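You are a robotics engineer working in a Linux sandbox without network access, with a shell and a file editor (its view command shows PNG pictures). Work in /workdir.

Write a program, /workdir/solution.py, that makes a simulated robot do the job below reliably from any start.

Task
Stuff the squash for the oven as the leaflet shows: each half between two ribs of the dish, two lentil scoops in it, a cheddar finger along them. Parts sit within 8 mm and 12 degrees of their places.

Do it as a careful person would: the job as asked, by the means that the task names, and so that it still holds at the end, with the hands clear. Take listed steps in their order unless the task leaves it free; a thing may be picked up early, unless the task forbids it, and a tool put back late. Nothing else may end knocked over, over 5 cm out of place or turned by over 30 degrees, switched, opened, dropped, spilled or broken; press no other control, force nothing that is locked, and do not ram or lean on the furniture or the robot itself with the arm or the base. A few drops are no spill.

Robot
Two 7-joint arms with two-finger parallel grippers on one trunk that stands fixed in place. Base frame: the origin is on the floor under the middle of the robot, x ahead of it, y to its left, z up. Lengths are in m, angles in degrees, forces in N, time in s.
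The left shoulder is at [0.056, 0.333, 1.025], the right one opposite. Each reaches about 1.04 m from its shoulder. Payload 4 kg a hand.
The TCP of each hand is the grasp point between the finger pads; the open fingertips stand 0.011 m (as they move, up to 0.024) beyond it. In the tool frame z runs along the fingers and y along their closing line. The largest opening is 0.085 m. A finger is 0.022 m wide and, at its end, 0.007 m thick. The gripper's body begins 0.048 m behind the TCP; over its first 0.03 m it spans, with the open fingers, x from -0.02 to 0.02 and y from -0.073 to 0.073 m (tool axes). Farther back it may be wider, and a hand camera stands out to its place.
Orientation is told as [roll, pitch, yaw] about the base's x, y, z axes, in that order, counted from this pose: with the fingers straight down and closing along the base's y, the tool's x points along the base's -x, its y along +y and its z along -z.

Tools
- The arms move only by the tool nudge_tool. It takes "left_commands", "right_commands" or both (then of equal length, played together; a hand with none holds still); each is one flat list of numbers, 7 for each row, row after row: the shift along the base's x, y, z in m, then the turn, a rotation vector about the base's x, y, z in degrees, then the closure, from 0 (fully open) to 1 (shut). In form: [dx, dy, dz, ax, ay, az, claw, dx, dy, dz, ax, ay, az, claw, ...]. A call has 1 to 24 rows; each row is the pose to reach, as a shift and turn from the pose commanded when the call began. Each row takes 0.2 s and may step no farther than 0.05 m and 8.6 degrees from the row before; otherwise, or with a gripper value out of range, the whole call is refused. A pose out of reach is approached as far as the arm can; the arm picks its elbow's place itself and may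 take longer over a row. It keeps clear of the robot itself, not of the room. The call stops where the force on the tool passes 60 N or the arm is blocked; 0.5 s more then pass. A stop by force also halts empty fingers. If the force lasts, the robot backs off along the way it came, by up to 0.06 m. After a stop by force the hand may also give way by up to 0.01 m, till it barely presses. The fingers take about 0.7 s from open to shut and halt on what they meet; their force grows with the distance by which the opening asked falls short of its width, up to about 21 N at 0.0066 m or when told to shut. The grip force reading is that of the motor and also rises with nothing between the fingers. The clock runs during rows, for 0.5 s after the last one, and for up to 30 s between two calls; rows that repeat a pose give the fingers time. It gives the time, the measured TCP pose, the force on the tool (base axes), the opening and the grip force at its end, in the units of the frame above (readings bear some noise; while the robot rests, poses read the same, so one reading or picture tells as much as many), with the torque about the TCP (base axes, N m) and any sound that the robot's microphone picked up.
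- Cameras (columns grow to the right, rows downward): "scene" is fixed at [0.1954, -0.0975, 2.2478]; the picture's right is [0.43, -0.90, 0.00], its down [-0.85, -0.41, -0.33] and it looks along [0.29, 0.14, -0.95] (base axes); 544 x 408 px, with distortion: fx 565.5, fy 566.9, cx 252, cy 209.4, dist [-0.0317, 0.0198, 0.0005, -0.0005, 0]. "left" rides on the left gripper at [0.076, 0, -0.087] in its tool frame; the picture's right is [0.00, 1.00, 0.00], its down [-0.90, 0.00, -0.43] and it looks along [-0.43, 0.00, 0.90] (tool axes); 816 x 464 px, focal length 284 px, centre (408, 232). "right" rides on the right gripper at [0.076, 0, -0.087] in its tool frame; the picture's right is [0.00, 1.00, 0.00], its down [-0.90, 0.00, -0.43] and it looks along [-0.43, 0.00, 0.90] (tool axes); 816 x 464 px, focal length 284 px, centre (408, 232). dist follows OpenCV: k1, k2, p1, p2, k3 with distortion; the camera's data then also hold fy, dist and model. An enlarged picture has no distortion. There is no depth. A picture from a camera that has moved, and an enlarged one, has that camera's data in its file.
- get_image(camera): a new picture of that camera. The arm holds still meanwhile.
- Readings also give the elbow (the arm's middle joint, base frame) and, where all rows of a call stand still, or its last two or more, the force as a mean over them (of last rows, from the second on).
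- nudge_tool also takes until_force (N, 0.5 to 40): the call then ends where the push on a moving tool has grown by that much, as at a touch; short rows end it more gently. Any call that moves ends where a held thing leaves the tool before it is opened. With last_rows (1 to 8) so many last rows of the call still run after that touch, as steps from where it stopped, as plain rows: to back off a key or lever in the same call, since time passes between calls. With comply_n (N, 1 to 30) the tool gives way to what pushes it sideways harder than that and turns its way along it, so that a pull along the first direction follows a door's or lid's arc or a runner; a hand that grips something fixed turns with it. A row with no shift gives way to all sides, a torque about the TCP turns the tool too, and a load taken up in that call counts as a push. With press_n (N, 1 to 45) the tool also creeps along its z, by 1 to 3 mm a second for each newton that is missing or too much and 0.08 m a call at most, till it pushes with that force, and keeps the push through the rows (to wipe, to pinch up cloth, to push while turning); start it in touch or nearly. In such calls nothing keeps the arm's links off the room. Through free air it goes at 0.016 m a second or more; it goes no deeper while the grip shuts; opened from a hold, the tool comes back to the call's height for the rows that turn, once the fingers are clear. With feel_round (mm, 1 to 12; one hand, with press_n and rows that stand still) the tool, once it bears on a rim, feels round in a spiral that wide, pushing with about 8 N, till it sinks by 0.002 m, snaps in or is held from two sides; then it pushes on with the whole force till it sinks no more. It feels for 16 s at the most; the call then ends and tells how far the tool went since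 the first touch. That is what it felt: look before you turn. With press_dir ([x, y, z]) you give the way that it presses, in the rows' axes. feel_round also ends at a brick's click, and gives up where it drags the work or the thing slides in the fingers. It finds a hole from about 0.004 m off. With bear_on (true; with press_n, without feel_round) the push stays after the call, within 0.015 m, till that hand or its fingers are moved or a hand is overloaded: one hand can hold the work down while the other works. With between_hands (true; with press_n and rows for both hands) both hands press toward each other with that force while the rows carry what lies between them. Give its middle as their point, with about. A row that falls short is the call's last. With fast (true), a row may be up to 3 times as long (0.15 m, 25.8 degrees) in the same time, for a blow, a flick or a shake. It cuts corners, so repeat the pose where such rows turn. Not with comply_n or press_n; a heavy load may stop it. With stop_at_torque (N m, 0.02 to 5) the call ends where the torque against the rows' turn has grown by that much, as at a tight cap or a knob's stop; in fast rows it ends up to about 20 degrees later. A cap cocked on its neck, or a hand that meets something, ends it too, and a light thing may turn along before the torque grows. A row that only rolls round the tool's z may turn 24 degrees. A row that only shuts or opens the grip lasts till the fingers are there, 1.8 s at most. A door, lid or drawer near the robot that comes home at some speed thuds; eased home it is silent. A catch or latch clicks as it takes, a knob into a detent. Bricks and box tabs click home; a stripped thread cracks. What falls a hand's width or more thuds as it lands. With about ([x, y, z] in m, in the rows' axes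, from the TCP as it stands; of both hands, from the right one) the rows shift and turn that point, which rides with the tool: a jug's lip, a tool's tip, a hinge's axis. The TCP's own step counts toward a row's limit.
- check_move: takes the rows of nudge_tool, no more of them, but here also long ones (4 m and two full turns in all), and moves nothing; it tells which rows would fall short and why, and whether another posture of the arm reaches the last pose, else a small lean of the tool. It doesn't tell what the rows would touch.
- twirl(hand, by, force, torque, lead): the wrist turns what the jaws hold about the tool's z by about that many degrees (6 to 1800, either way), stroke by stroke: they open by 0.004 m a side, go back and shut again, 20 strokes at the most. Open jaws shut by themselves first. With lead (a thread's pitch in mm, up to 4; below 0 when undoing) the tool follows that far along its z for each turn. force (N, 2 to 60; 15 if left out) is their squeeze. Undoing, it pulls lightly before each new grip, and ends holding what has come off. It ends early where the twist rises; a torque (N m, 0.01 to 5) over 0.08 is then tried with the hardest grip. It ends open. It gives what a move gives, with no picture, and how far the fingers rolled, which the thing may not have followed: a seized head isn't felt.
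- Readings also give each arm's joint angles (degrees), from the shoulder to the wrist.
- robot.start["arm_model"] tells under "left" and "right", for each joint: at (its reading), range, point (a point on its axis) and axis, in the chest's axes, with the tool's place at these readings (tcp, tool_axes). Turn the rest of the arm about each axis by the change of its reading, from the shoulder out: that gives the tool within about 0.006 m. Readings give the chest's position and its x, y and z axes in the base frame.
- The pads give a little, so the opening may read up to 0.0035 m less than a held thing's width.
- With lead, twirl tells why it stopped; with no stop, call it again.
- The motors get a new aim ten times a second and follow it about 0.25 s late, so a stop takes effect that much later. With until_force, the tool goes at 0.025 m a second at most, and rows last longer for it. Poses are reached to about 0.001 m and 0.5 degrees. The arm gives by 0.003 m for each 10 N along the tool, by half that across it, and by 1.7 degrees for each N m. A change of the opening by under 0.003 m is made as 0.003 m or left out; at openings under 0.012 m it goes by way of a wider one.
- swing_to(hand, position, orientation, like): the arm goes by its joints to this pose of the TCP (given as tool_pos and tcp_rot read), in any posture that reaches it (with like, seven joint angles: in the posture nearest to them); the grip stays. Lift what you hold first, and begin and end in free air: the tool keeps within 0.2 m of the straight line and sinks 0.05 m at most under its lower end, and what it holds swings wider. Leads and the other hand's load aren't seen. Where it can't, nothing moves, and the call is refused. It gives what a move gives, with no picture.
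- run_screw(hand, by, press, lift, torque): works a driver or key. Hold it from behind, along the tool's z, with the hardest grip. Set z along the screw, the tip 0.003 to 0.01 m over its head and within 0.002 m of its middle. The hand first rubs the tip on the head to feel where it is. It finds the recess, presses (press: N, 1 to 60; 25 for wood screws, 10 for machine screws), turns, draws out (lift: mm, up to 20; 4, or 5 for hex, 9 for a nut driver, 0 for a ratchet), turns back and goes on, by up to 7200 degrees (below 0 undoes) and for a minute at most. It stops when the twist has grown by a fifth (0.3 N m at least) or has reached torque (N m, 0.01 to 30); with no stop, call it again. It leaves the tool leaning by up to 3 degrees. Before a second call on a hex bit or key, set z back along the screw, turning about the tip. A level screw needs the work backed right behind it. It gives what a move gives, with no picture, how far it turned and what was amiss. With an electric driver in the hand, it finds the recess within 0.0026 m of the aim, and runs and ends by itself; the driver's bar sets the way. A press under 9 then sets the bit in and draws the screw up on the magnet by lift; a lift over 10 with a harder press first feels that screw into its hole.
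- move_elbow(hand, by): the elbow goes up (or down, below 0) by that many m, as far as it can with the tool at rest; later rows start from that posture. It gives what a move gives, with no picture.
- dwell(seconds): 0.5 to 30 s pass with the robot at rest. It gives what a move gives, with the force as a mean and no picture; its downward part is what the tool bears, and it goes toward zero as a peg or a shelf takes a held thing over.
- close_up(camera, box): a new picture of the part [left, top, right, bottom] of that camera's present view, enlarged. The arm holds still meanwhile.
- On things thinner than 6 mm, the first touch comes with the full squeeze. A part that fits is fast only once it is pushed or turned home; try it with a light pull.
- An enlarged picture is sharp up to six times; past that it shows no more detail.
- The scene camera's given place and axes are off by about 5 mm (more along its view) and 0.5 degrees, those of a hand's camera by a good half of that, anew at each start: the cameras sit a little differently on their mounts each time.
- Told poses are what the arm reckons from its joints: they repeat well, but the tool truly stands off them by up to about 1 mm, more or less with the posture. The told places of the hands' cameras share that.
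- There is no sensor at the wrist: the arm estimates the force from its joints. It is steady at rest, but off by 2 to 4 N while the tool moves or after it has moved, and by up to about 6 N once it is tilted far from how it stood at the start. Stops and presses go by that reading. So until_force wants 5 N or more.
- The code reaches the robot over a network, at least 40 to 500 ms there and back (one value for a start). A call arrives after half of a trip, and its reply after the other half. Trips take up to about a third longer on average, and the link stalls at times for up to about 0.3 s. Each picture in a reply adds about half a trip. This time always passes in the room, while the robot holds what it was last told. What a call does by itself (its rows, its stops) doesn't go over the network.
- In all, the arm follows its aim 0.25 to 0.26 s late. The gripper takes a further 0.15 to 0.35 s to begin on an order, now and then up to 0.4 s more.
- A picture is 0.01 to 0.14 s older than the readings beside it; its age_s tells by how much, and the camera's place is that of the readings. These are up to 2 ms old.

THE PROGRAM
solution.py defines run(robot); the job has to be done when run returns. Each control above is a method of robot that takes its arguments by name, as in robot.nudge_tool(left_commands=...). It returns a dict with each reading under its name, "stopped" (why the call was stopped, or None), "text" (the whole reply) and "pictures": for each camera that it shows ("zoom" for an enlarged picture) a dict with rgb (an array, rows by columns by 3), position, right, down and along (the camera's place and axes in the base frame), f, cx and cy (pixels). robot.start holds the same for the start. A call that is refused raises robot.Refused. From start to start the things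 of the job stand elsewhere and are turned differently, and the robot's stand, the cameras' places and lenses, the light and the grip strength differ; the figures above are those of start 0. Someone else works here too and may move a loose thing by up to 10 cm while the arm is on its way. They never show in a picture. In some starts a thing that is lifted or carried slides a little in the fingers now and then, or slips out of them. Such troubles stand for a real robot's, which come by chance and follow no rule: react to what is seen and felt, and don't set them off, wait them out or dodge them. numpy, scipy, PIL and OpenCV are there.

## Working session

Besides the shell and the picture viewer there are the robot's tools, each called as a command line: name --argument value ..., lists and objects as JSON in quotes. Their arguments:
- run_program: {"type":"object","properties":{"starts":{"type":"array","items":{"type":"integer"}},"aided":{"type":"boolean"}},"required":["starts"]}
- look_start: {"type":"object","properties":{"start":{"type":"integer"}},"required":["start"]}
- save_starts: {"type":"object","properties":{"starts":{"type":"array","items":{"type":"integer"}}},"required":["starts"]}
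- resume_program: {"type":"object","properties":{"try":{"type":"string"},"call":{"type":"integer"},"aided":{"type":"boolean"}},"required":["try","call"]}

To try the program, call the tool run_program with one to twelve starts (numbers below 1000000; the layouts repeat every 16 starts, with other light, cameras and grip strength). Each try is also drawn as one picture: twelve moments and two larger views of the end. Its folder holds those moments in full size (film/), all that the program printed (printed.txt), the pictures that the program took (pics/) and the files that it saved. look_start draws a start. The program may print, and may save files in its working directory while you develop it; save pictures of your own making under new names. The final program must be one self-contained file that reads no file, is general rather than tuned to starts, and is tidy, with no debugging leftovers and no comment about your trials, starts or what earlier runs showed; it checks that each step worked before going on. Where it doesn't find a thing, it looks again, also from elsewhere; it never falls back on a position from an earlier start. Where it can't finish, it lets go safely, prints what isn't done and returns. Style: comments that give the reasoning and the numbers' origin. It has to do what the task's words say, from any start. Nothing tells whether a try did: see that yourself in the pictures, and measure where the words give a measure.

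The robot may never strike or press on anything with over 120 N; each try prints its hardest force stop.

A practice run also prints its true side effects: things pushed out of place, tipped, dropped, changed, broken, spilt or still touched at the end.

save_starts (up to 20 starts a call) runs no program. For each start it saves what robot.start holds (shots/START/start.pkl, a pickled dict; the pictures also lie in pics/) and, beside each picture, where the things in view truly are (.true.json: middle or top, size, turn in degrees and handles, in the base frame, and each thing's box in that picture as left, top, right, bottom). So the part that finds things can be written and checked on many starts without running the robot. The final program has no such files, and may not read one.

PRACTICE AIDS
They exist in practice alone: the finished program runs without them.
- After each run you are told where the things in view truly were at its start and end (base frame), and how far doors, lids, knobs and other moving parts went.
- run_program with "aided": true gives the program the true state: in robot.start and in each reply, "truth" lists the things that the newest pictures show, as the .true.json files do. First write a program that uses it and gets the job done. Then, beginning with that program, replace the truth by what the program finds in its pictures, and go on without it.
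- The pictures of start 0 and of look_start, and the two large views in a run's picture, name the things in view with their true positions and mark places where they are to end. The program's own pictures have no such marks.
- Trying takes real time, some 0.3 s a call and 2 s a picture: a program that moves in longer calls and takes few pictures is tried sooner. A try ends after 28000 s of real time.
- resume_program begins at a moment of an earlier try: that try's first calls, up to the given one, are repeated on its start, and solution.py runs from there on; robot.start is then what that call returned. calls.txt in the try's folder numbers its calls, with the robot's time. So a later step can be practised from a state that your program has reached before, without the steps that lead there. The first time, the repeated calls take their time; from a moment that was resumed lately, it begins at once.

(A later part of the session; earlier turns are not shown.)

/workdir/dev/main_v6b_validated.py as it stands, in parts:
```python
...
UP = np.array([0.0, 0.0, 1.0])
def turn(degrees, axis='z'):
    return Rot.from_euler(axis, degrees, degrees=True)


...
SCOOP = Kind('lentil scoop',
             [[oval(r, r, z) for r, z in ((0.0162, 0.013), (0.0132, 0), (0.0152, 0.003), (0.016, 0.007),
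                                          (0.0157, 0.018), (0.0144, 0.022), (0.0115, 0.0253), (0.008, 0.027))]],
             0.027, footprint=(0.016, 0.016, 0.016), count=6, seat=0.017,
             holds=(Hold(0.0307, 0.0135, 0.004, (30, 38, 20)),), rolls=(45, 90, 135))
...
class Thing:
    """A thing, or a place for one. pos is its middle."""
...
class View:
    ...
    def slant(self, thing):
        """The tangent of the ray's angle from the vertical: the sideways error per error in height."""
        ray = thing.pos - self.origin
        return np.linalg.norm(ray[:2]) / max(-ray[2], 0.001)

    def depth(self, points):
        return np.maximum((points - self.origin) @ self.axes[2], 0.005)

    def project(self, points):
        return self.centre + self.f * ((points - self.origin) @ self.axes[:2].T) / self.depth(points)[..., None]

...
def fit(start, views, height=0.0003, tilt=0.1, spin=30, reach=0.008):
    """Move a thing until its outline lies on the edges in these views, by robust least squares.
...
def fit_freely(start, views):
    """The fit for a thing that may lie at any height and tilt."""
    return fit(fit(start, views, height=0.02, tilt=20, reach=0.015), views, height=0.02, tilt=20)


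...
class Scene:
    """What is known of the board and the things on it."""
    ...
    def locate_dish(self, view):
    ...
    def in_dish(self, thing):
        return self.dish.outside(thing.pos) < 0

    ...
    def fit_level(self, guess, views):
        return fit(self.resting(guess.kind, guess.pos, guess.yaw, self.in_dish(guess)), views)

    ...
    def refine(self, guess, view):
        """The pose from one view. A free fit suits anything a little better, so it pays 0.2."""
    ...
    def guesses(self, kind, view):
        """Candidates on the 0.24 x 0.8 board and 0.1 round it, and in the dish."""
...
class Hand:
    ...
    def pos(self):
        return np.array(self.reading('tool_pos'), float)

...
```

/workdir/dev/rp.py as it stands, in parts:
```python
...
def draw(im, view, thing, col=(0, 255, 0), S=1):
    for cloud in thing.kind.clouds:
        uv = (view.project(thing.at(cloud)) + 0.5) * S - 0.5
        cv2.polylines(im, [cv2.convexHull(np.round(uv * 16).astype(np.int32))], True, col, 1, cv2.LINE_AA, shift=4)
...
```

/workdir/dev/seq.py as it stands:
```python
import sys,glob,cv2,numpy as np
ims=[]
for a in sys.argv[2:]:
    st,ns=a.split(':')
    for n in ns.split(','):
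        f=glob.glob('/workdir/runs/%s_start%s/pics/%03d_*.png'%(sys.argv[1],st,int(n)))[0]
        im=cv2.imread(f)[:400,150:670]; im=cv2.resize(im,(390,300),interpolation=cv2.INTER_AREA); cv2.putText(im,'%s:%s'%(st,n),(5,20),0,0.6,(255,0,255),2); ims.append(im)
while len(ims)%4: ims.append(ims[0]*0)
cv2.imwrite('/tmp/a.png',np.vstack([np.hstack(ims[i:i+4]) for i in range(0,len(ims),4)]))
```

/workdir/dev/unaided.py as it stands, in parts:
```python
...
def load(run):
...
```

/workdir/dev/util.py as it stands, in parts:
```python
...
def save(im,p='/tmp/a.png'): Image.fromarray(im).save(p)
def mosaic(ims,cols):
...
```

View /workdir/runs/057_start12505/film.png

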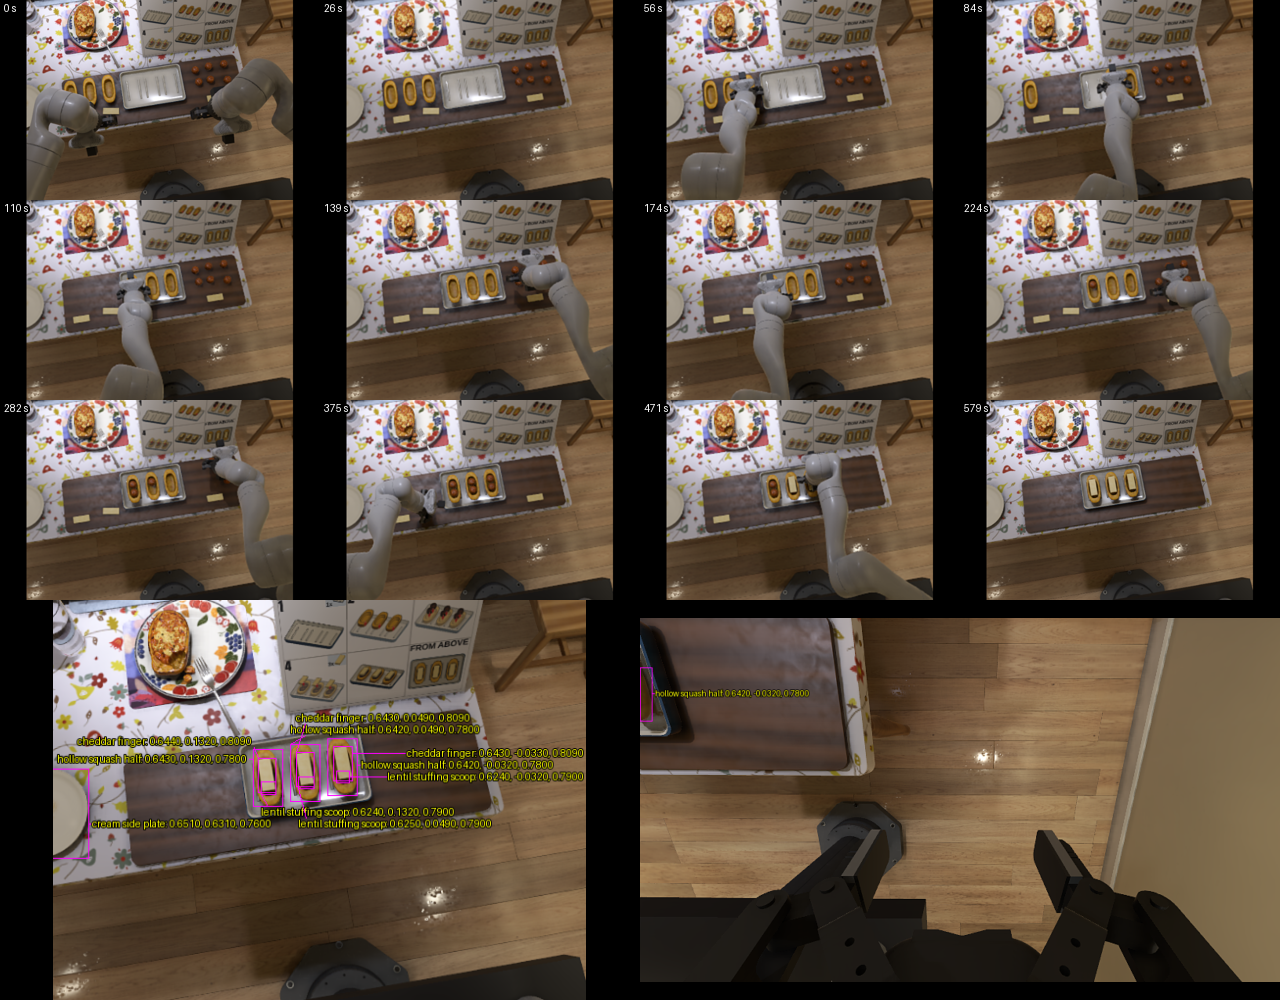

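```bash
cd /workdir && python3 dev/seq.py 057 12202:42,45,47,51 12303:236,241,243,247 12404:22,26,29,32 12505:107,109,114,116 && cp /tmp/a.png /tmp/a1.png && python3 dev/seq.py 057 12505:252,254,257,260 12505:312,316,318,326 12606:108,110,114,117 12606:153,156,158,160 && cp /tmp/a.png /tmp/a2.png; for s in 12202:40:52 12303:236:248 12404:22:33 12505:107:117 12505:252:261 12505:312:327 12606:108:118; do IFS=: read a b c <<< "$s"; echo == $s; sed -n "$b,${c}p" runs/057_start$a/calls.txt | cut -c1-110 | head -0; done; head -30 runs/057_start12202/calls.txt | cut -c1-200
```

```text
== 12202:40:52
== 12303:236:248
== 12404:22:33
== 12505:107:117
== 12505:252:261
== 12505:312:327
== 12606:108:118
1 5.5 s nudge_tool
2 8.4 s nudge_tool
3 13.8 s nudge_tool
4 16.6 s nudge_tool
5 19.1 s nudge_tool
6 21.3 s nudge_tool
7 21.4 s get_image
8 26.0 s nudge_tool
9 30.2 s nudge_tool
10 30.4 s get_image
11 30.8 s get_image
12 34.8 s nudge_tool
13 34.9 s get_image
14 38.7 s nudge_tool
15 41.9 s nudge_tool
16 42.0 s get_image
17 46.6 s nudge_tool
18 50.1 s nudge_tool
19 50.2 s get_image
20 52.9 s nudge_tool
21 53.0 s get_image
22 55.4 s nudge_tool
23 57.7 s nudge_tool
24 59.4 s nudge_tool
25 62.4 s nudge_tool
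26 62.5 s get_image
27 65.1 s nudge_tool
28 65.2 s get_image
29 67.0 s nudge_tool
30 68.4 s nudge_tool
```

View /tmp/a1.png

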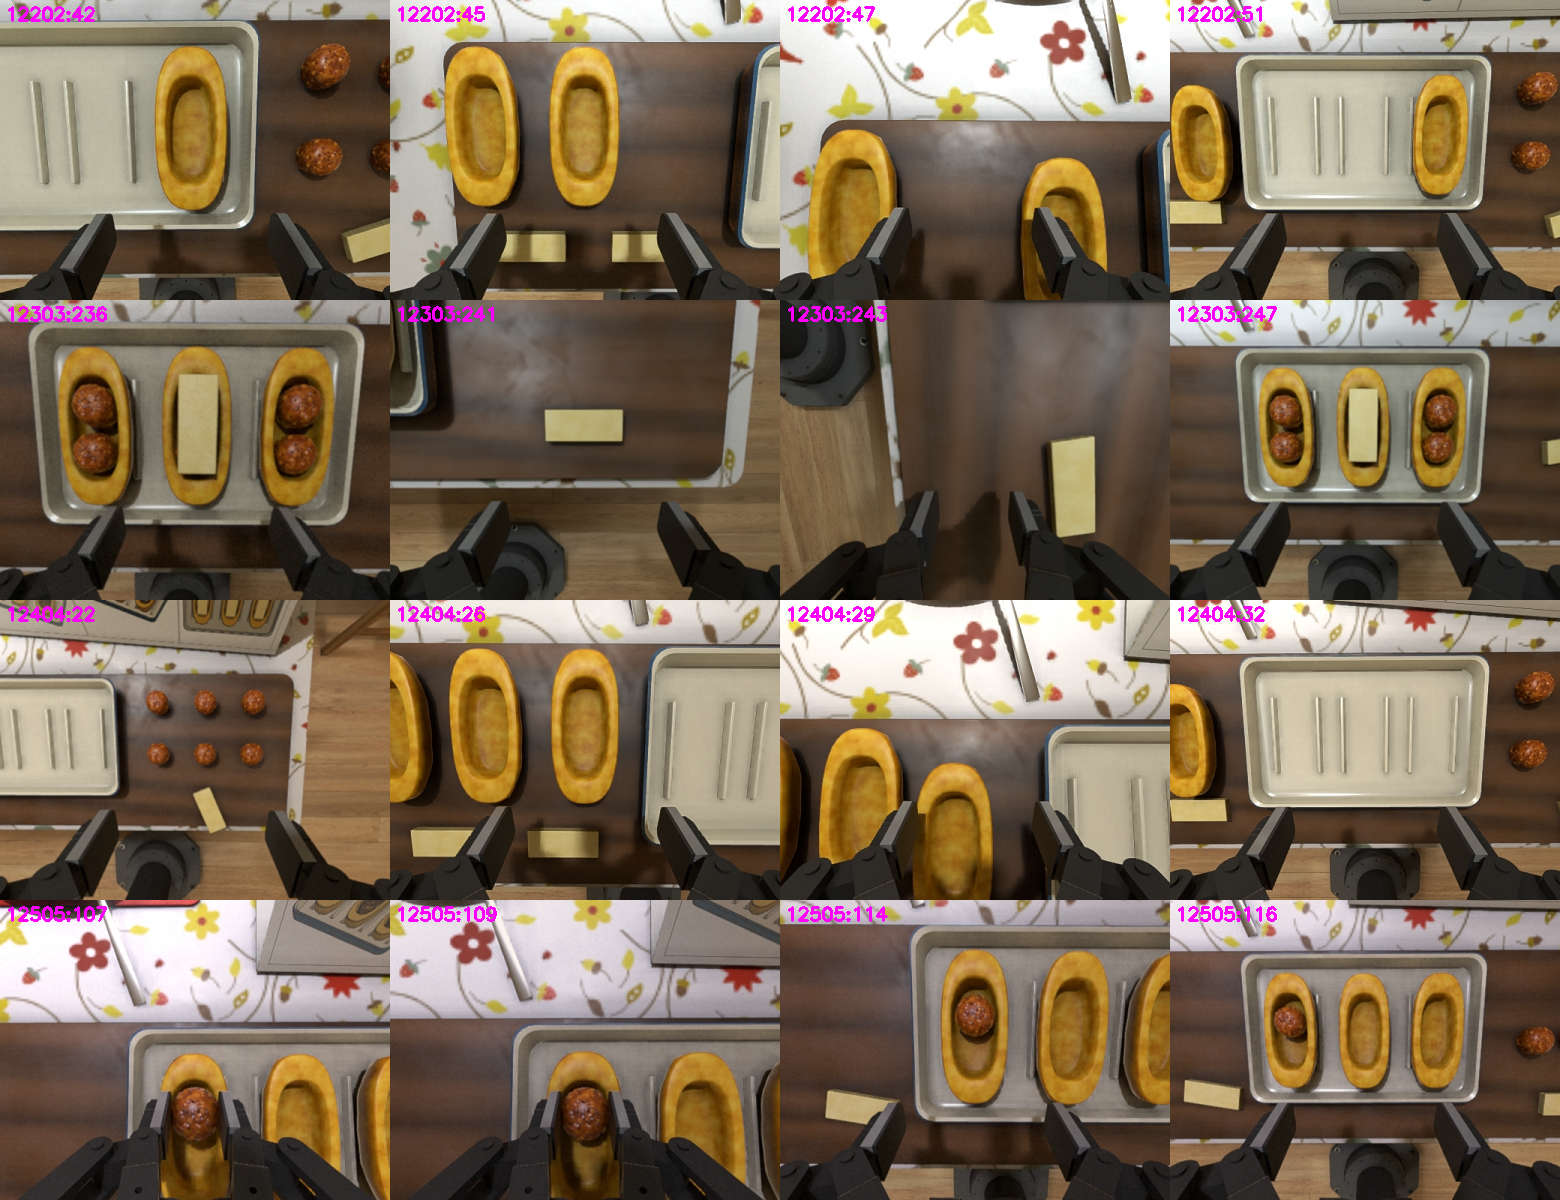

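View /tmp/a2.png

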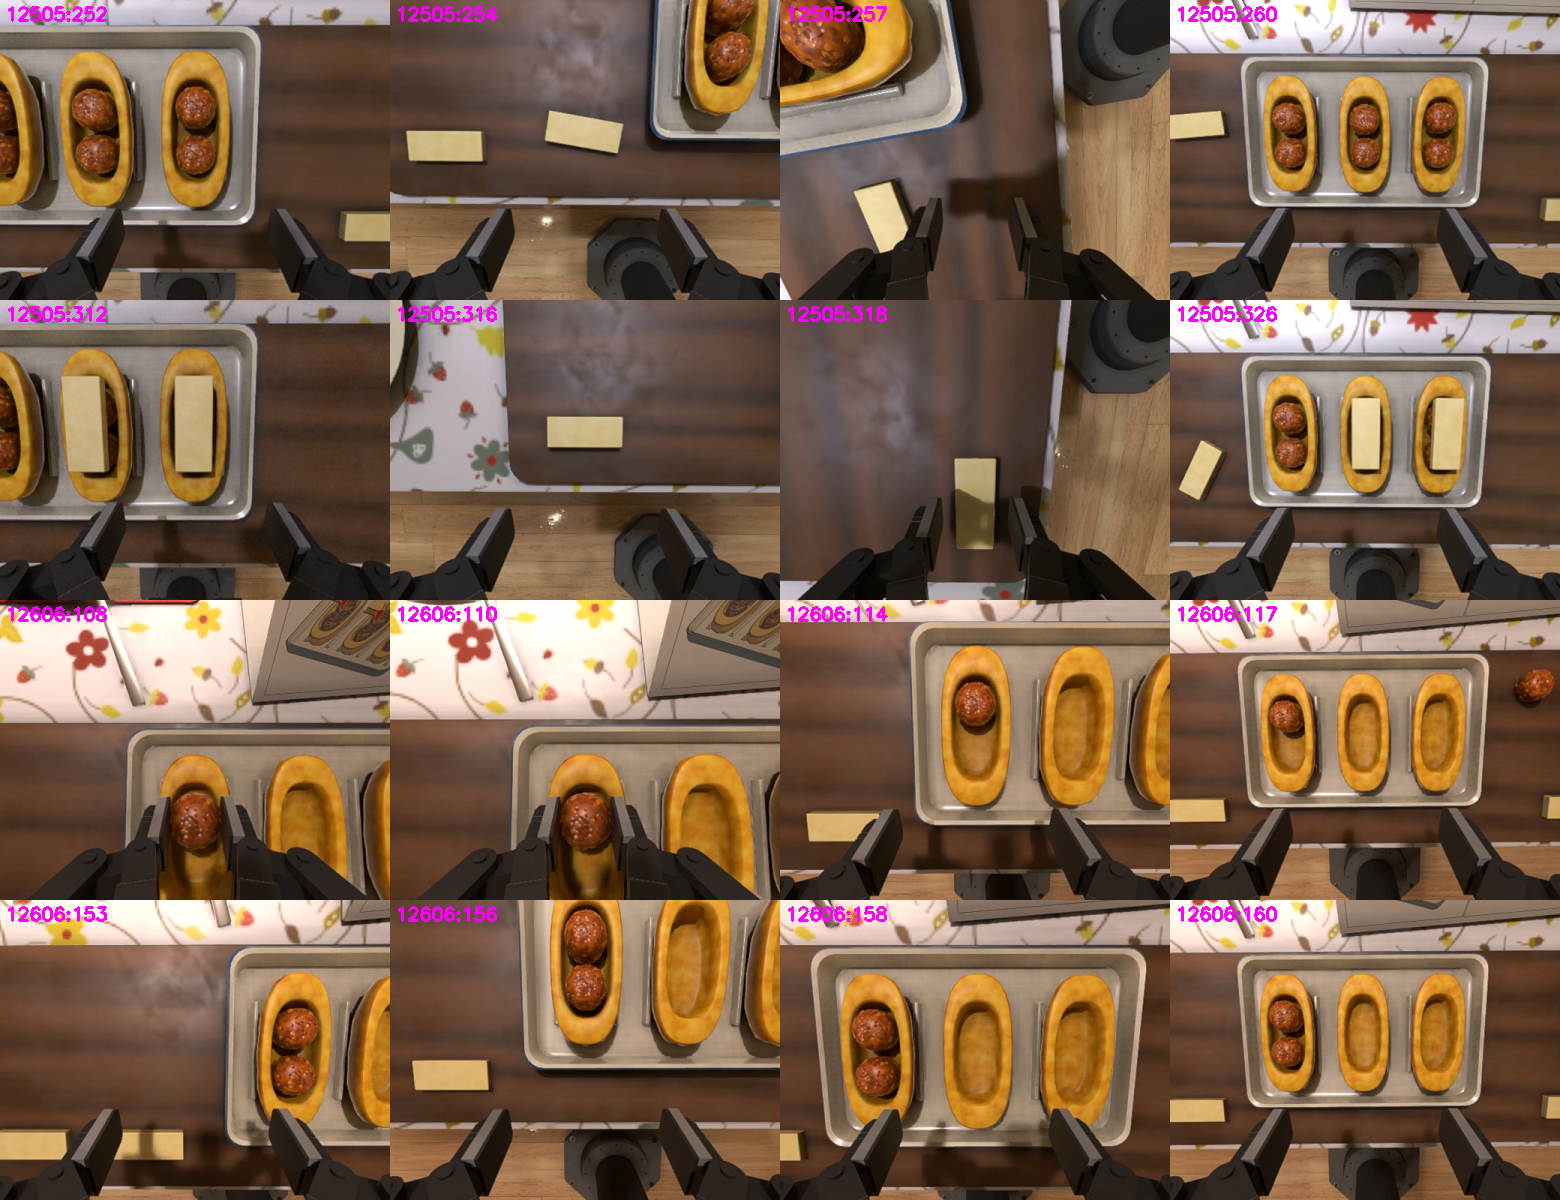

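```bash
cd /workdir && ls -t dev | head -40; cat dev/log.py | head -120
```

```text
main_v6b_validated.py
main_v6b.py
tip.py
main.py
narrow.py
main_v6a.py
level.py
side_stat3.py
side_stat2.py
lying_exp.py
side_stat.py
slide_stat.py
hop_rows2.py
hop_exp2.py
main_v5e.py
inward.py
hop_rows.py
hop_exp.py
hop2.py
main_v5d.py
tiltstat.py
main_v5c.py
main_v5b.py
surveys.py
main_v5a.py
doubt.py
unaided.py
seq.py
main_v4c.py
glare.py
mc.py
verdict.py
main_v4b.py
wedge.py
main_v4a.py
wall_only.py
log.py
wall_exp.py
cheese.py
light.py


# ---------------------------------------------------------------- development only
import pickle, time, traceback
_LOG = {'out': [], 'lines': [], 'n': 0, 't': 0}
def _fmt(w):
    if isinstance(w, Thing):
        s = '<%s %.1f %.1f %.1f y%.1f t%.0f m%.2f s%.2f' % (w.kind.name.split()[-1][:5], *(w.pos * 1000), w.yaw, w.tilt, w.match, w.seen)
        T = [t for t in _LOG.get('truth') or [] if w.kind.name.split()[-1] in t['name'] and 'plate' not in t['name']]
        if T:
            t = min(T, key=lambda t: np.linalg.norm(np.array(t['centre'][:2]) - w.pos[:2]))
            d = 1000 * (w.pos - t['centre'])
            s += ' err %.1f %.1f %.1f' % tuple(d) + ('' if w.kind is SCOOP else ' %.1f' % fold(w.yaw - t['yaw'] - 90)) + (' TILT%d' % t['tilt'] if t['tilt'] > 2 else '')
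        return s + '>'
    if isinstance(w, Grasp): return '[%s h%.0f l%.0f>%.0f w%.1f o%.0f %s off%s]' % (w.hand.side, w.heading, w.lean, w.end_lean, w.width * 1000, w.opening * 1000, 'direct' if w.direct else 'ASIDE', _fmt(w.offset))
    if isinstance(w, np.ndarray): return str(np.round(w * (1000 if abs(w).max() < 2 else 1), 1).tolist())
    if isinstance(w, (tuple, list)): return ' '.join(_fmt(x) for x in w if not isinstance(x, View))
    return ('%.4g' % w) if isinstance(w, float) else str(w)
def note(*words):
    _LOG['lines'].append('%d %.0fs ' % (_LOG['n'], _LOG['t']) + ' '.join(_fmt(w) for w in words))
def _wrap(cls, name, after):
    f = getattr(cls, name)
    def g(s, *a, **k):
        r = f(s, *a, **k); after(s, r, *a, **k); return r
    setattr(cls, name, g)
_wrap(Hand, 'play', lambda s, r, poses, **k: r or note('stopped', s.side, str(s.reply['stopped'])[:60], s.reading('wrist_force'), poses[-1][0] - s.pos, np.array(s.reading('joint angles'))))
_wrap(Hand, 'take_hold', lambda s, r, w: note('grip' if r else 'NOGRIP', w, s.opening, s.reading('finger_gap'), s.reading('finger_force')))
_wrap(Hand, 'calibrate', lambda s, r: note('calibrate', s.side, r, s.mount - CAMERA, s.white.round()))
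_wrap(Cook, 'survey', lambda s, r, again: note('survey', again, s.scene.dish, *s.scene.things))
_wrap(Cook, 'inspect', lambda s, r, t: note('inspect', r[0]))
_wrap(Cook, 'plan', lambda s, r, t, p: note('plan' if r else 'NOPLAN', r))
_wrap(Cook, 'pick', lambda s, r, t, p: note('picked', r[1]) if r else note('NOPICK'))
_wrap(Cook, 'deliver', lambda s, r, g, h, p: r or note('NODELIVER'))
_wrap(Cook, 'lay_aside', lambda s, r, g, h: note('LAID', g.hand.pos))
_wrap(Cook, 'transfer', lambda s, r, t, p: note('done' if r else 'TROUBLE', *[x for x in s.scene.things if r and x.off(p) < 0.03]))
_wrap(Scene, 'examine', lambda s, r, g, v: (r.tilt > 3 or r.match < 0.7) and note('examined', r))
class _Log:
    def __init__(s, robot):
        s.r = robot; s.start = robot.start; s.Refused = robot.Refused
        _LOG['out'].append(dict({k: v for k, v in robot.start.items() if k != 'pictures'}, call='start', args={}))
    def __getattr__(s, k):
        f = getattr(s.r, k)
        def g(**kw):
            r = f(**kw); q = dict(r); q['call'] = k; q['args'] = kw; _LOG['out'].append(q)
            _LOG['n'] += 1; _LOG['t'] = r.get('time', _LOG['t'])
            if r.get('pictures'): _LOG['truth'] = r.get('truth')
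            if k == 'swing_to': note('SWING')
            return {a: b for a, b in r.items() if a != 'truth'}
        return g
_run = run
def run(robot):
    try: _run(_Log(robot))
    except Exception:
        note(traceback.format_exc()); print(traceback.format_exc()[-600:])
    finally:
        pickle.dump(_LOG['out'], open('out.pkl', 'wb')); open('log.txt', 'w').write('\n'.join(_LOG['lines']) + '\n')
        T = {}
        for r in _LOG['out'][-12:]:
            for t in r.get('truth') or []: T[tuple(t['centre'])] = t['tilt'] if t['name'].split()[-1] in ('half', 'scoop', 'finger') else 0
        print('calls', _LOG['n'], 'troubles', sum('TROUBLE' in l for l in _LOG['lines']), 'drops', _LOG.get('drops', 0), 'max tilt', max(T.values(), default=None))
```

```bash
cd /workdir && cat dev/unaided.py; cat dev/doubt.py; cat dev/side_stat3.py
```

```text
"""Views from the pics/ folder of an unaided try"""
import sys,glob,json; sys.path.insert(0,'/workdir/dev')
from rp import *
def load(run):
    s,c=np.sin(np.radians(25.5)),np.cos(np.radians(25.5)); A=np.array([[0,1,0],[-c,0,-s],[-s,0,c]])
    class R: start={}
    H={k:Hand(R,k) for k in('left','right')}; done=set(); out={}
    for f in sorted(glob.glob('/workdir/runs/%s/pics/*.json'%run))[3:]:
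        p=json.load(open(f)); p['rgb']=cv2.imread(f[:-4]+'png')[...,::-1].copy(); n,side=f.split('/')[-1][:-5].split('_'); h=H[side]
        rot=Rot.from_matrix(np.array([p['right'],p['down'],p['along']]).T@A); pos=p['position']-rot.apply(CAMERA)
        h.reply={side+'_tool_pos':pos,side+'_tcp_rot':(rot*DOWN.inv()).as_euler('xyz',degrees=True),side+'_finger_gap':0.085}
        if side not in done:
            h.picture=lambda: p
            if h.calibrate(): done.add(side)
        out[int(n)]=(lambda h=h,p=p,reply=h.reply:(setattr(h,'reply',reply),h.view(p))[1],p)
    return out
if __name__=='__main__':
    V=load('036_start2707'); sc=Scene(); sc.level=0.7605
    fm=lambda t:'%s %s t%.0f m%.2f'%(t.kind.name[-5:],(t.pos*1000).round(1),t.tilt,t.match)
    for over,sl in ((266,(274,276,278)),(286,(293,295,297)),(321,(328,330,332))):
        sc.locate_dish(V[over][0]()); sc.level=0.7605; vs=[]
        for n in sl:
            vs.append(V[n][0]()); sc.update(vs[-1])
        sc.things=distinct([sc.examine(t,vs) for t in sc.things if sc.in_dish(t)])
        print(over,[fm(t) for t in sc.things],sc.stage().name,[fm(p) for p in sc.open_places(SCOOP)])
    ims=[crop(V[n][1]['rgb'],V[n][0](),[0.594,-0.082,0.79],0.07,330) for n in (264,278,293,300,302,304,306,308)]
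    save(mosaic(ims,4))

# every survey misreads one well-placed part of each kind
_survey = Cook.survey
def _bad(s, again):
    r = _survey(s, again)
    for kind, swing in ((HALF, turn(13)), (SCOOP, turn(80, 'x')), (CHEDDAR, turn(14))):
        T = sorted((t for t in s.scene.of(kind) if s.scene.in_dish(t) and not s.scene.covered(t) and t.tilt < 5), key=lambda t: (round(t.pos[1] / 0.04), t.pos[0]))
        if len(T) == kind.count and not (kind is HALF and any(s.scene.in_dish(t) for t in s.scene.of(SCOOP))):
            t = min(T, key=lambda t: t.off(s.scene.places(kind)[0])); t.rot = swing * t.rot; note('MISREAD', t)
    return r
Cook.survey = _bad
"""scoops in the dish, several views: best free fit against the level one"""
import sys,glob,pickle; sys.path.insert(0,'/workdir/dev')
from rp import *
from multiprocessing import Pool
def one(path):
    out=[]
    try: V=views(path)
    except Exception as e: return out
    ok=lambda f: f['truth'] and abs(f['pos'][2]-0.86)<0.006 and f['gap']>0.08 and np.degrees((f['rot']*attitude(0,18).inv()).magnitude())<2
    groups=[];g=[]
    for f in V:
        if ok(f) and (not g or f['n']-g[-1]['n']<=3): g.append(f)
        else:
            groups.append(g); g=[f] if ok(f) else []
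    groups.append(g); k=0; done=set()
    for g in groups:
        for sub in ([g[:3],g[3:7]] if len(g)>=7 else [g[:3]] if len(g) in (3,5,6) else [g] if len(g)==4 else []):
            T=truths(sub[0])+truths(sub[1]); vs=None; here=set()
            for t in T:
                if t.kind is not SCOOP or not 0.778<t.pos[2]<0.7935 or tuple(t.pos) in here: continue
                here.add(tuple(t.pos))
                if any(c.kind is CHEDDAR and c.off(t)<0.05 for c in T): continue
                if min(np.hypot(t.pos[0]-0.06-f['pos'][0],t.pos[1]-f['pos'][1]) for f in sub)>(0.045 if len(sub)==3 else 0.01): continue
                k+=1
                if t.tt<5 and k%14 and len(sub)==3: continue
                key=(tuple(t.pos),len(sub))
                if key in done: continue
                done.add(key)
                vs=vs or [f['mk']() for f in sub]
                guess=Thing(SCOOP,np.r_[t.pos[:2],0.7603+0.017+0.0135],turn(0))
                w=sorted(vs,key=lambda v:v.slant(guess))[:4]; w=w[:1]+[v for v in w[1:] if v.slant(guess)<0.8]
                lv=fit(guess,w)
                fr=[fit_freely(replace(lv,rot=turn(y)*turn(r,'x')),w) for y in range(0,360,45) for r in SCOOP.rolls]
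                b=max(fr,key=lambda x:x.snug); s=max([x for x in fr if abs(x.tilt-90)<20] or [b],key=lambda x:x.snug)
                out.append((path.split('/')[-2],sub[0]['n'],len(sub),t.pos[2],t.tt,lv.match,lv.snug,b.snug,b.tilt,s.snug,s.tilt))
    return out
if __name__=='__main__':
    P=[p for p in sorted(glob.glob('/workdir/runs/*/out.pkl')) if int(p.split('/')[-2][:3])>=20]
    R=sum(Pool(2).map(one,P,1),[]); pickle.dump(R,open('/tmp/side3.pkl','wb'))
```

```bash
cd /workdir && cat dev/rp.py | head -40; cat > dev/false_lying.py <<'EOF'
"""in the looks at the dish of unaided tries: which scoops does refine() take for lying?"""
import sys,glob; sys.path.insert(0,'/workdir/dev')
from unaided import *
from multiprocessing import Pool
def one(d):
    run=d.split('/')[-1]; V=load(run); out=[]; sc=Scene(); sc.level=0.7605
    for n,(mk,p) in V.items():
        v=None
        z=p['position'][2]
        if sc.dish is None and z>1.0:
            v=mk(); sc.locate_dish(v); sc.level=0.7605
            continue
        if sc.dish is None or not 0.90<z<0.93 or abs(p['position'][1]-sc.dish.pos[1])>0.1 or abs(p['along'][0]+0.13)>0.05: continue
        v=mk()
        for g in sc.guesses(SCOOP,v):
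            if not sc.in_dish(g): continue
            lv=sc.fit_level(g,[v])
            if lv.slant>=0.35 or lv.match<0.4: continue
            st=[Thing(SCOOP,lv.pos+0.002*UP,turn(y)*turn(90,'x')) for y in range(0,360,45)]
            b=max((fit(s,[v]) for s in st),key=lambda t:t.snug) if lv.snug<0.8 else None
            out.append((run,n,lv.pos,lv.match,lv.snug,b.snug if b else 0,b.yaw if b else 0))
    return out
if __name__=='__main__':
    R=sum(Pool(2).map(one,sorted(glob.glob('/workdir/runs/%s_*'%sys.argv[1])),1),[])
    print(len(R),'looks;',sum(r[4]<0.8 for r in R),'under 0.8')
    for r in R:
        if r[5]>0.9*r[4]: print(r[0],r[1],(r[2]*1000).round(1),'m%.2f snug %.2f side %.2f (%.2f) yaw %.0f'%(r[3],r[4],r[5],r[5]/r[4],r[6]))
EOF
python3 -c "
import json;p=json.load(open('/workdir/runs/057_start12505/pics/114_right.json'));print(p)"; time python3 dev/false_lying.py 057
```

```text
"""replay helpers: build Views from an out.pkl with the program's own code"""
import sys, os, pickle; sys.path.insert(0,'/workdir/dev')
import numpy as np, cv2
from util import save, mosaic
import main as M
from main import *
class FakeRobot:
    def __init__(s, start): s.start = start
def views(path):
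    o = pickle.load(open(path, 'rb')); fr = FakeRobot(o[0]); hands = {s: M.Hand(fr, s) for s in ('left', 'right')}
    out = []; done = set()
    for n, r in enumerate(o):
        if 'left_tool_pos' in r:
            for h in hands.values(): h.reply = r
        if r['call'] == 'get_image':
            side = r['args']['camera']
            if side not in hands: continue
            h = hands[side]; pic = r['pictures'][side]
            if side not in done:
                h.picture = lambda pic=pic: pic
                if h.calibrate(): done.add(side); h.white = h.white * eval(os.environ.get('WB', '1'))
            pos, rot = h.pos, h.rot
            out.append(dict(n=n, side=side, pic=pic, mk=(lambda h=h, pic=pic, reply=h.reply: (setattr(h, 'reply', reply), h.view(pic))[1]), pos=pos, rot=rot, gap=h.reading('finger_gap'), force=h.reading('finger_force'), truth=r.get('truth')))
    return out
KEY = {'half': M.HALF, 'scoop': M.SCOOP, 'finger': M.CHEDDAR, 'dish': M.DISH}
def truths(f):
    out = []
    for t in f['truth'] or []:
        k = KEY.get(t['name'].split()[-1])
        if k is None: continue
        z = t['centre'][2]
        th = M.Thing(k, np.array([*t['centre'][:2], z]), M.turn(M.fold(t['yaw'] + 90))); th.tt = t['tilt']; out.append(th)
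    return out
def draw(im, view, thing, col=(0, 255, 0), S=1):
    for cloud in thing.kind.clouds:
        uv = (view.project(thing.at(cloud)) + 0.5) * S - 0.5
        cv2.polylines(im, [cv2.convexHull(np.round(uv * 16).astype(np.int32))], True, col, 1, cv2.LINE_AA, shift=4)
def crop(im, view, pos, r=0.07, size=400):
    c = view.project(np.asarray(pos)[None])[0]; h = max(r * view.f / view.depth(np.asarray(pos)[None])[0], 10)
    A = np.array([[size / 2 / h, 0, size / 2 - c[0] * size / 2 / h], [0, size / 2 / h, size / 2 - c[1] * size / 2 / h]])
{'position': [0.6313, 0.1319, 0.966], 'right': [0.0037, -1.0, 0.0018], 'down': [-0.9917, -0.0034, 0.1286], 'along': [-0.1286, -0.0023, -0.9917], 'f': 284.2, 'cx': 408.0, 'cy': 232.0, 'age_s': 0.081}
0 looks; 0 under 0.8
real	0m21.837s
user	0m32.662s
sys	0m1.177s
```

```bash
cd /workdir && sed -i 's/not 0.90<z<0.93/not 0.95<z<0.98/' dev/false_lying.py && time python3 dev/false_lying.py 057
```

```text
235 looks; 147 under 0.8
057_start12000 217 [713.8  19.2 791. ] m0.74 snug 0.63 side 0.58 (0.92) yaw 43
057_start12101 183 [ 713.3 -183.7  791. ] m0.72 snug 0.60 side 0.60 (0.99) yaw 45
057_start12101 200 [ 713.2 -183.7  791. ] m0.76 snug 0.66 side 0.60 (0.91) yaw 45
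057_start12101 212 [ 713.2 -105.1  791. ] m0.80 snug 0.67 side 0.61 (0.91) yaw 45
057_start12101 214 [ 714.8 -184.   791. ] m0.73 snug 0.51 side 0.63 (1.22) yaw 45
057_start12202 173 [713.8  49.9 791. ] m0.79 snug 0.70 side 0.63 (0.90) yaw 48
057_start12303 216 [712.5  31.8 791. ] m0.80 snug 0.63 side 0.62 (1.00) yaw 38
057_start12303 218 [712.1 -50.8 791. ] m0.79 snug 0.64 side 0.65 (1.02) yaw 45
057_start12303 220 [ 712.5 -132.2  791. ] m0.74 snug 0.64 side 0.62 (0.96) yaw 30
057_start12303 254 [712.4  31.4 791. ] m0.88 snug 0.72 side 0.69 (0.96) yaw 36
057_start12303 258 [ 714.4 -131.   791.1] m0.58 snug 0.44 side 0.57 (1.29) yaw 45
057_start12404 224 [665.9 130.4 791. ] m0.83 snug 0.69 side 0.66 (0.95) yaw 41
057_start12505 222 [664.3 -32.4 791. ] m0.79 snug 0.69 side 0.65 (0.94) yaw 47
057_start12505 238 [664.1 -32.5 791. ] m0.82 snug 0.68 side 0.66 (0.97) yaw 43
057_start12505 252 [664.2 -32.1 791. ] m0.84 snug 0.74 side 0.68 (0.92) yaw 45
057_start12505 267 [664.  -32.7 791. ] m0.82 snug 0.70 side 0.70 (1.00) yaw 43
057_start12606 114 [616.5 133.3 791. ] m0.78 snug 0.54 side 0.66 (1.21) yaw 15
057_start12606 125 [617.7 134.  791. ] m0.77 snug 0.55 side 0.63 (1.16) yaw 14
057_start12606 149 [615.9 133.4 791. ] m0.70 snug 0.53 side 0.61 (1.14) yaw 15
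057_start12606 191 [613.9  51.9 791. ] m0.77 snug 0.64 side 0.58 (0.91) yaw 21
057_start12606 208 [613.2  51.7 791. ] m0.72 snug 0.60 side 0.58 (0.97) yaw 20
057_start12606 224 [616.3 -29.4 791.1] m0.84 snug 0.61 side 0.69 (1.13) yaw 47
057_start12606 238 [617.7 -29.5 791.1] m0.81 snug 0.62 side 0.70 (1.13) yaw 49
057_start12606 241 [615.6 -30.3 791. ] m0.76 snug 0.66 side 0.61 (0.92) yaw 47
057_start12606 257 [616.  -29.7 791.1] m0.81 snug 0.62 side 0.70 (1.12) yaw 49
057_start12606 261 [614.8 133.3 791. ] m0.74 snug 0.60 side 0.61 (1.02) yaw 14
057_start12606 277 [616.5 -29.6 791.1] m0.78 snug 0.54 side 0.66 (1.22) yaw 47
057_start12606 291 [616.3 -29.6 791. ] m0.82 snug 0.61 side 0.63 (1.04) yaw 50
057_start12707 163 [615.7   1.6 791. ] m0.83 snug 0.55 side 0.60 (1.09) yaw -12
057_start12707 230 [609.1 -84.5 791. ] m0.70 snug 0.60 side 0.55 (0.91) yaw 37
057_start12808 150 [664.7  50.6 791. ] m0.79 snug 0.64 side 0.60 (0.95) yaw 16
057_start12808 166 [664.5  50.5 791. ] m0.77 snug 0.67 side 0.61 (0.92) yaw 50
057_start12808 183 [664.9 -32.9 791. ] m0.81 snug 0.67 side 0.68 (1.01) yaw 49
057_start12808 195 [664.3  52.5 791. ] m0.77 snug 0.66 side 0.62 (0.94) yaw 45
057_start12808 217 [665.  -32.6 791. ] m0.79 snug 0.66 side 0.63 (0.96) yaw 46
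057_start12808 229 [664.5  52.5 791. ] m0.77 snug 0.68 side 0.63 (0.93) yaw 50
057_start12808 231 [664.9 -31.1 791. ] m0.85 snug 0.70 side 0.66 (0.94) yaw 46
057_start12909 114 [663.5 130.8 790.9] m0.81 snug 0.66 side 0.63 (0.95) yaw 16
057_start12909 185 [663.9 -31.1 790.9] m0.78 snug 0.58 side 0.59 (1.02) yaw 32
057_start12909 201 [663.7 -31.3 791. ] m0.76 snug 0.61 side 0.57 (0.94) yaw 61
057_start12909 211 [664.6 130.4 791. ] m0.83 snug 0.70 side 0.63 (0.91) yaw 40
057_start12909 275 [663.3 130.7 791. ] m0.76 snug 0.64 side 0.60 (0.94) yaw 19
057_start13010 151 [664.4   1.5 791. ] m0.76 snug 0.67 side 0.61 (0.91) yaw 50
057_start13010 217 [662.  -82.4 791. ] m0.81 snug 0.69 side 0.65 (0.95) yaw 45
057_start13111 114 [615.6  82.6 791. ] m0.72 snug 0.55 side 0.67 (1.21) yaw 16
057_start13111 149 [614.4  82.6 791. ] m0.77 snug 0.67 side 0.63 (0.95) yaw 15
057_start13111 167 [614.6   2.1 791. ] m0.79 snug 0.61 side 0.62 (1.02) yaw 17
057_start13111 203 [615.8 -80.  791.1] m0.66 snug 0.49 side 0.67 (1.35) yaw 71
057_start13111 218 [616.8 -82.2 791.1] m0.77 snug 0.49 side 0.67 (1.37) yaw 65
057_start13111 237 [616.2 -80.1 791.1] m0.63 snug 0.48 side 0.58 (1.22) yaw 69
057_start13111 239 [613.7 -82.  791. ] m0.64 snug 0.50 side 0.55 (1.10) yaw -52
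057_start13111 243 [576.1 -81.2 791. ] m0.79 snug 0.70 side 0.63 (0.91) yaw 45
057_start13111 255 [615.4  80.9 791. ] m0.77 snug 0.62 side 0.61 (0.98) yaw 14
057_start13111 259 [616.4 -82.1 791.1] m0.69 snug 0.52 side 0.63 (1.22) yaw 60
real	0m34.743s
user	1m0.360s
sys	0m1.486s
```

```bash
cd /workdir && cat > dev/margin.py <<'EOF'
import sys; sys.path.insert(0,'/workdir/dev')
from unaided import *
def ratios(V,ns,xy,level=0.7605):
    vs=[V[n][0]() for n in ns]
    guess=Thing(SCOOP,np.r_[xy,level+0.017+0.0135],turn(0))
    w=sorted(vs,key=lambda v:v.slant(guess))[:4]; w=w[:1]+[v for v in w[1:] if v.slant(guess)<0.8]
    lv=fit(guess,w)
    fr=[fit_freely(replace(lv,rot=turn(y)*turn(r,'x')),w) for y in range(0,360,45) for r in SCOOP.rolls]
    b=max(fr,key=lambda x:x.snug); s=max([x for x in fr if abs(x.tilt-90)<20] or [b],key=lambda x:x.snug)
    return 'n%d level %s m%.2f s%.2f | best t%.0f %.2f gain %.2f z%.1f| side t%.0f %.2f z%.1f'%(len(w),(lv.pos[:2]*1000).round(1),lv.match,lv.snug,b.tilt,b.snug/lv.snug,np.interp(abs(b.tilt-90),(12,33),(1.05,1.4)),b.pos[2]*1000,s.tilt,s.snug/lv.snug,s.pos[2]*1000)
if __name__=='__main__':
  for run,cases in (('057_start12606',(((125,127,129),(0.616,0.133)),((145,147,149),(0.616,0.133)),((151,153,156,158),(0.616,0.133)),((234,236,238),(0.616,-0.03)),((241,243,245,247),(0.616,-0.03)))),('057_start13111',(((214,216,218),(0.616,-0.081)),((239,241,243,245),(0.616,-0.081))))):
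    V=load(run); print(run,[n for n in V if 110<n<262])
    for ns,xy in cases:
        if all(n in V for n in ns): print(ns,ratios(V,ns,xy))
EOF
python3 dev/margin.py; python3 - <<'EOF'
import pickle,numpy as np
R=pickle.load(open('/tmp/side3.pkl','rb'))
print(len(R))
for k in (3,4):
    up=[r for r in R if r[2]==k and r[4]<10]; ly=[r for r in R if r[2]==k and abs(r[4]-90)<20]
    print(k,'upright',len(up),np.round(sorted([r[9]/r[6] for r in up if abs(r[10]-90)<20])[-10:],2))
    print(k,'lying',len(ly),np.round(sorted([r[9]/r[6] for r in ly]),2))
EOF
```

```text
057_start12606 [114, 117, 119, 123, 125, 127, 129, 134, 137, 142, 145, 149, 151, 153, 156, 158, 160, 162, 166, 168, 170, 172, 177, 179, 185, 187, 191, 194, 196, 201, 204, 208, 210, 212, 218, 220, 224, 226, 229, 232, 234, 236, 238, 241, 243, 245, 247, 249, 251, 255, 257, 259, 261]
(125, 127, 129) n2 level [616.  133.7] m0.70 s0.59 | best t128 1.02 gain 1.40 z788.0| side t87 0.89 z790.0
(151, 153, 156, 158) n4 level [613.7 133.3] m0.66 s0.59 | best t169 1.02 gain 1.40 z787.0| side t73 0.95 z789.7
(234, 236, 238) n2 level [617.1 -29.6] m0.63 s0.50 | best t133 1.23 gain 1.40 z788.0| side t82 1.17 z790.9
(241, 243, 245, 247) n4 level [615.6 -30.7] m0.69 s0.58 | best t79 1.00 gain 1.05 z789.9| side t79 1.00 z789.9
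057_start13111 [114, 117, 119, 123, 125, 127, 129, 134, 137, 142, 145, 149, 151, 154, 159, 161, 167, 169, 171, 177, 179, 184, 186, 188, 196, 198, 203, 206, 208, 211, 213, 215, 218, 223, 225, 230, 232, 237, 239, 241, 243, 245, 247, 250, 253, 255, 257, 259]
(239, 241, 243, 245) n4 level [613.5 -81.8] m0.68 s0.54 | best t48 1.19 gain 1.40 z792.8| side t100 1.07 z791.1
218
3 upright 49 [0.98 0.98 1.   1.   1.01 1.02 1.03 1.03 1.05 1.15]
3 lying 45 [1.12 1.15 1.16 1.17 1.19 1.25 1.27 1.28 1.29 1.29 1.3  1.31 1.33 1.33
 1.34 1.35 1.36 1.36 1.36 1.37 1.37 1.37 1.39 1.39 1.4  1.4  1.4  1.41
 1.41 1.41 1.45 1.46 1.48 1.48 1.49 1.5  1.5  1.51 1.51 1.52 1.53 1.53
 1.55 1.56 1.56]
4 upright 46 [0.94 0.95 0.95 0.96 0.97 0.98 0.98 0.98 0.99 0.99]
4 lying 62 [1.15 1.19 1.21 1.23 1.24 1.3  1.31 1.31 1.31 1.32 1.32 1.33 1.34 1.35
 1.36 1.37 1.38 1.38 1.39 1.4  1.41 1.41 1.42 1.42 1.42 1.42 1.43 1.46
 1.47 1.47 1.48 1.49 1.5  1.5  1.5  1.53 1.57 1.57 1.57 1.61 1.62 1.64
 1.64 1.66 1.67 1.67 1.71 1.75 1.78 1.79 1.8  1.88 1.89 1.91 1.92 1.99
 2.04 2.04 2.07 2.14 2.16 2.22]
```

```bash
cd /workdir && sed -n 40,60p dev/rp.py; cat > /tmp/v.py <<'EOF'
import sys; sys.path.insert(0,'/workdir/dev')
from unaided import *
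ims=[]
for run,ns,xy in (('057_start13111',(239,241,243,245),(0.613,-0.083)),('057_start12606',(241,243,245,247),(0.613,-0.031))):
    V=load(run); row=[];row2=[]
    vs=[V[n][0]() for n in ns]
    t=fit(Thing(SCOOP,np.r_[xy,0.791],turn(0)),vs)
    for n,v in zip(ns,vs):
        S=6
        im=cv2.resize(V[n][1]['rgb'],None,fx=S,fy=S,interpolation=cv2.INTER_CUBIC)
        mp=cv2.resize((v.maps[SCOOP]*255).astype(np.uint8),None,fx=S,fy=S,interpolation=cv2.INTER_LINEAR); mp=np.dstack([mp]*3).copy()
        draw(mp,v,t,S=S)
        c=((v.project(t.pos[None])[0]+0.5)*S).astype(int); h=int(0.03*v.f/v.depth(t.pos[None])[0]*S)
        cut=lambda a: cv2.resize(a[max(c[1]-h,0):c[1]+h,c[0]-h:c[0]+h],(330,330),interpolation=cv2.INTER_AREA)
        row.append(cut(im)); row2.append(cut(mp))
    ims+=row+row2
save(mosaic(ims,4))
EOF
python3 /tmp/v.py; grep -n "def save" -A4 dev/util.py
```

```text
    A = np.array([[size / 2 / h, 0, size / 2 - c[0] * size / 2 / h], [0, size / 2 / h, size / 2 - c[1] * size / 2 / h]])
    return cv2.warpAffine(im, A, (size, size), flags=cv2.INTER_CUBIC)
32:def save(im,p='/tmp/a.png'): Image.fromarray(im).save(p)
33-def mosaic(ims,cols):
34-    h=max(i.shape[0] for i in ims); w=max(i.shape[1] for i in ims)
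35-    rows=(len(ims)+cols-1)//cols
36-    W=np.zeros((h*rows,w*cols,3),np.uint8)
```

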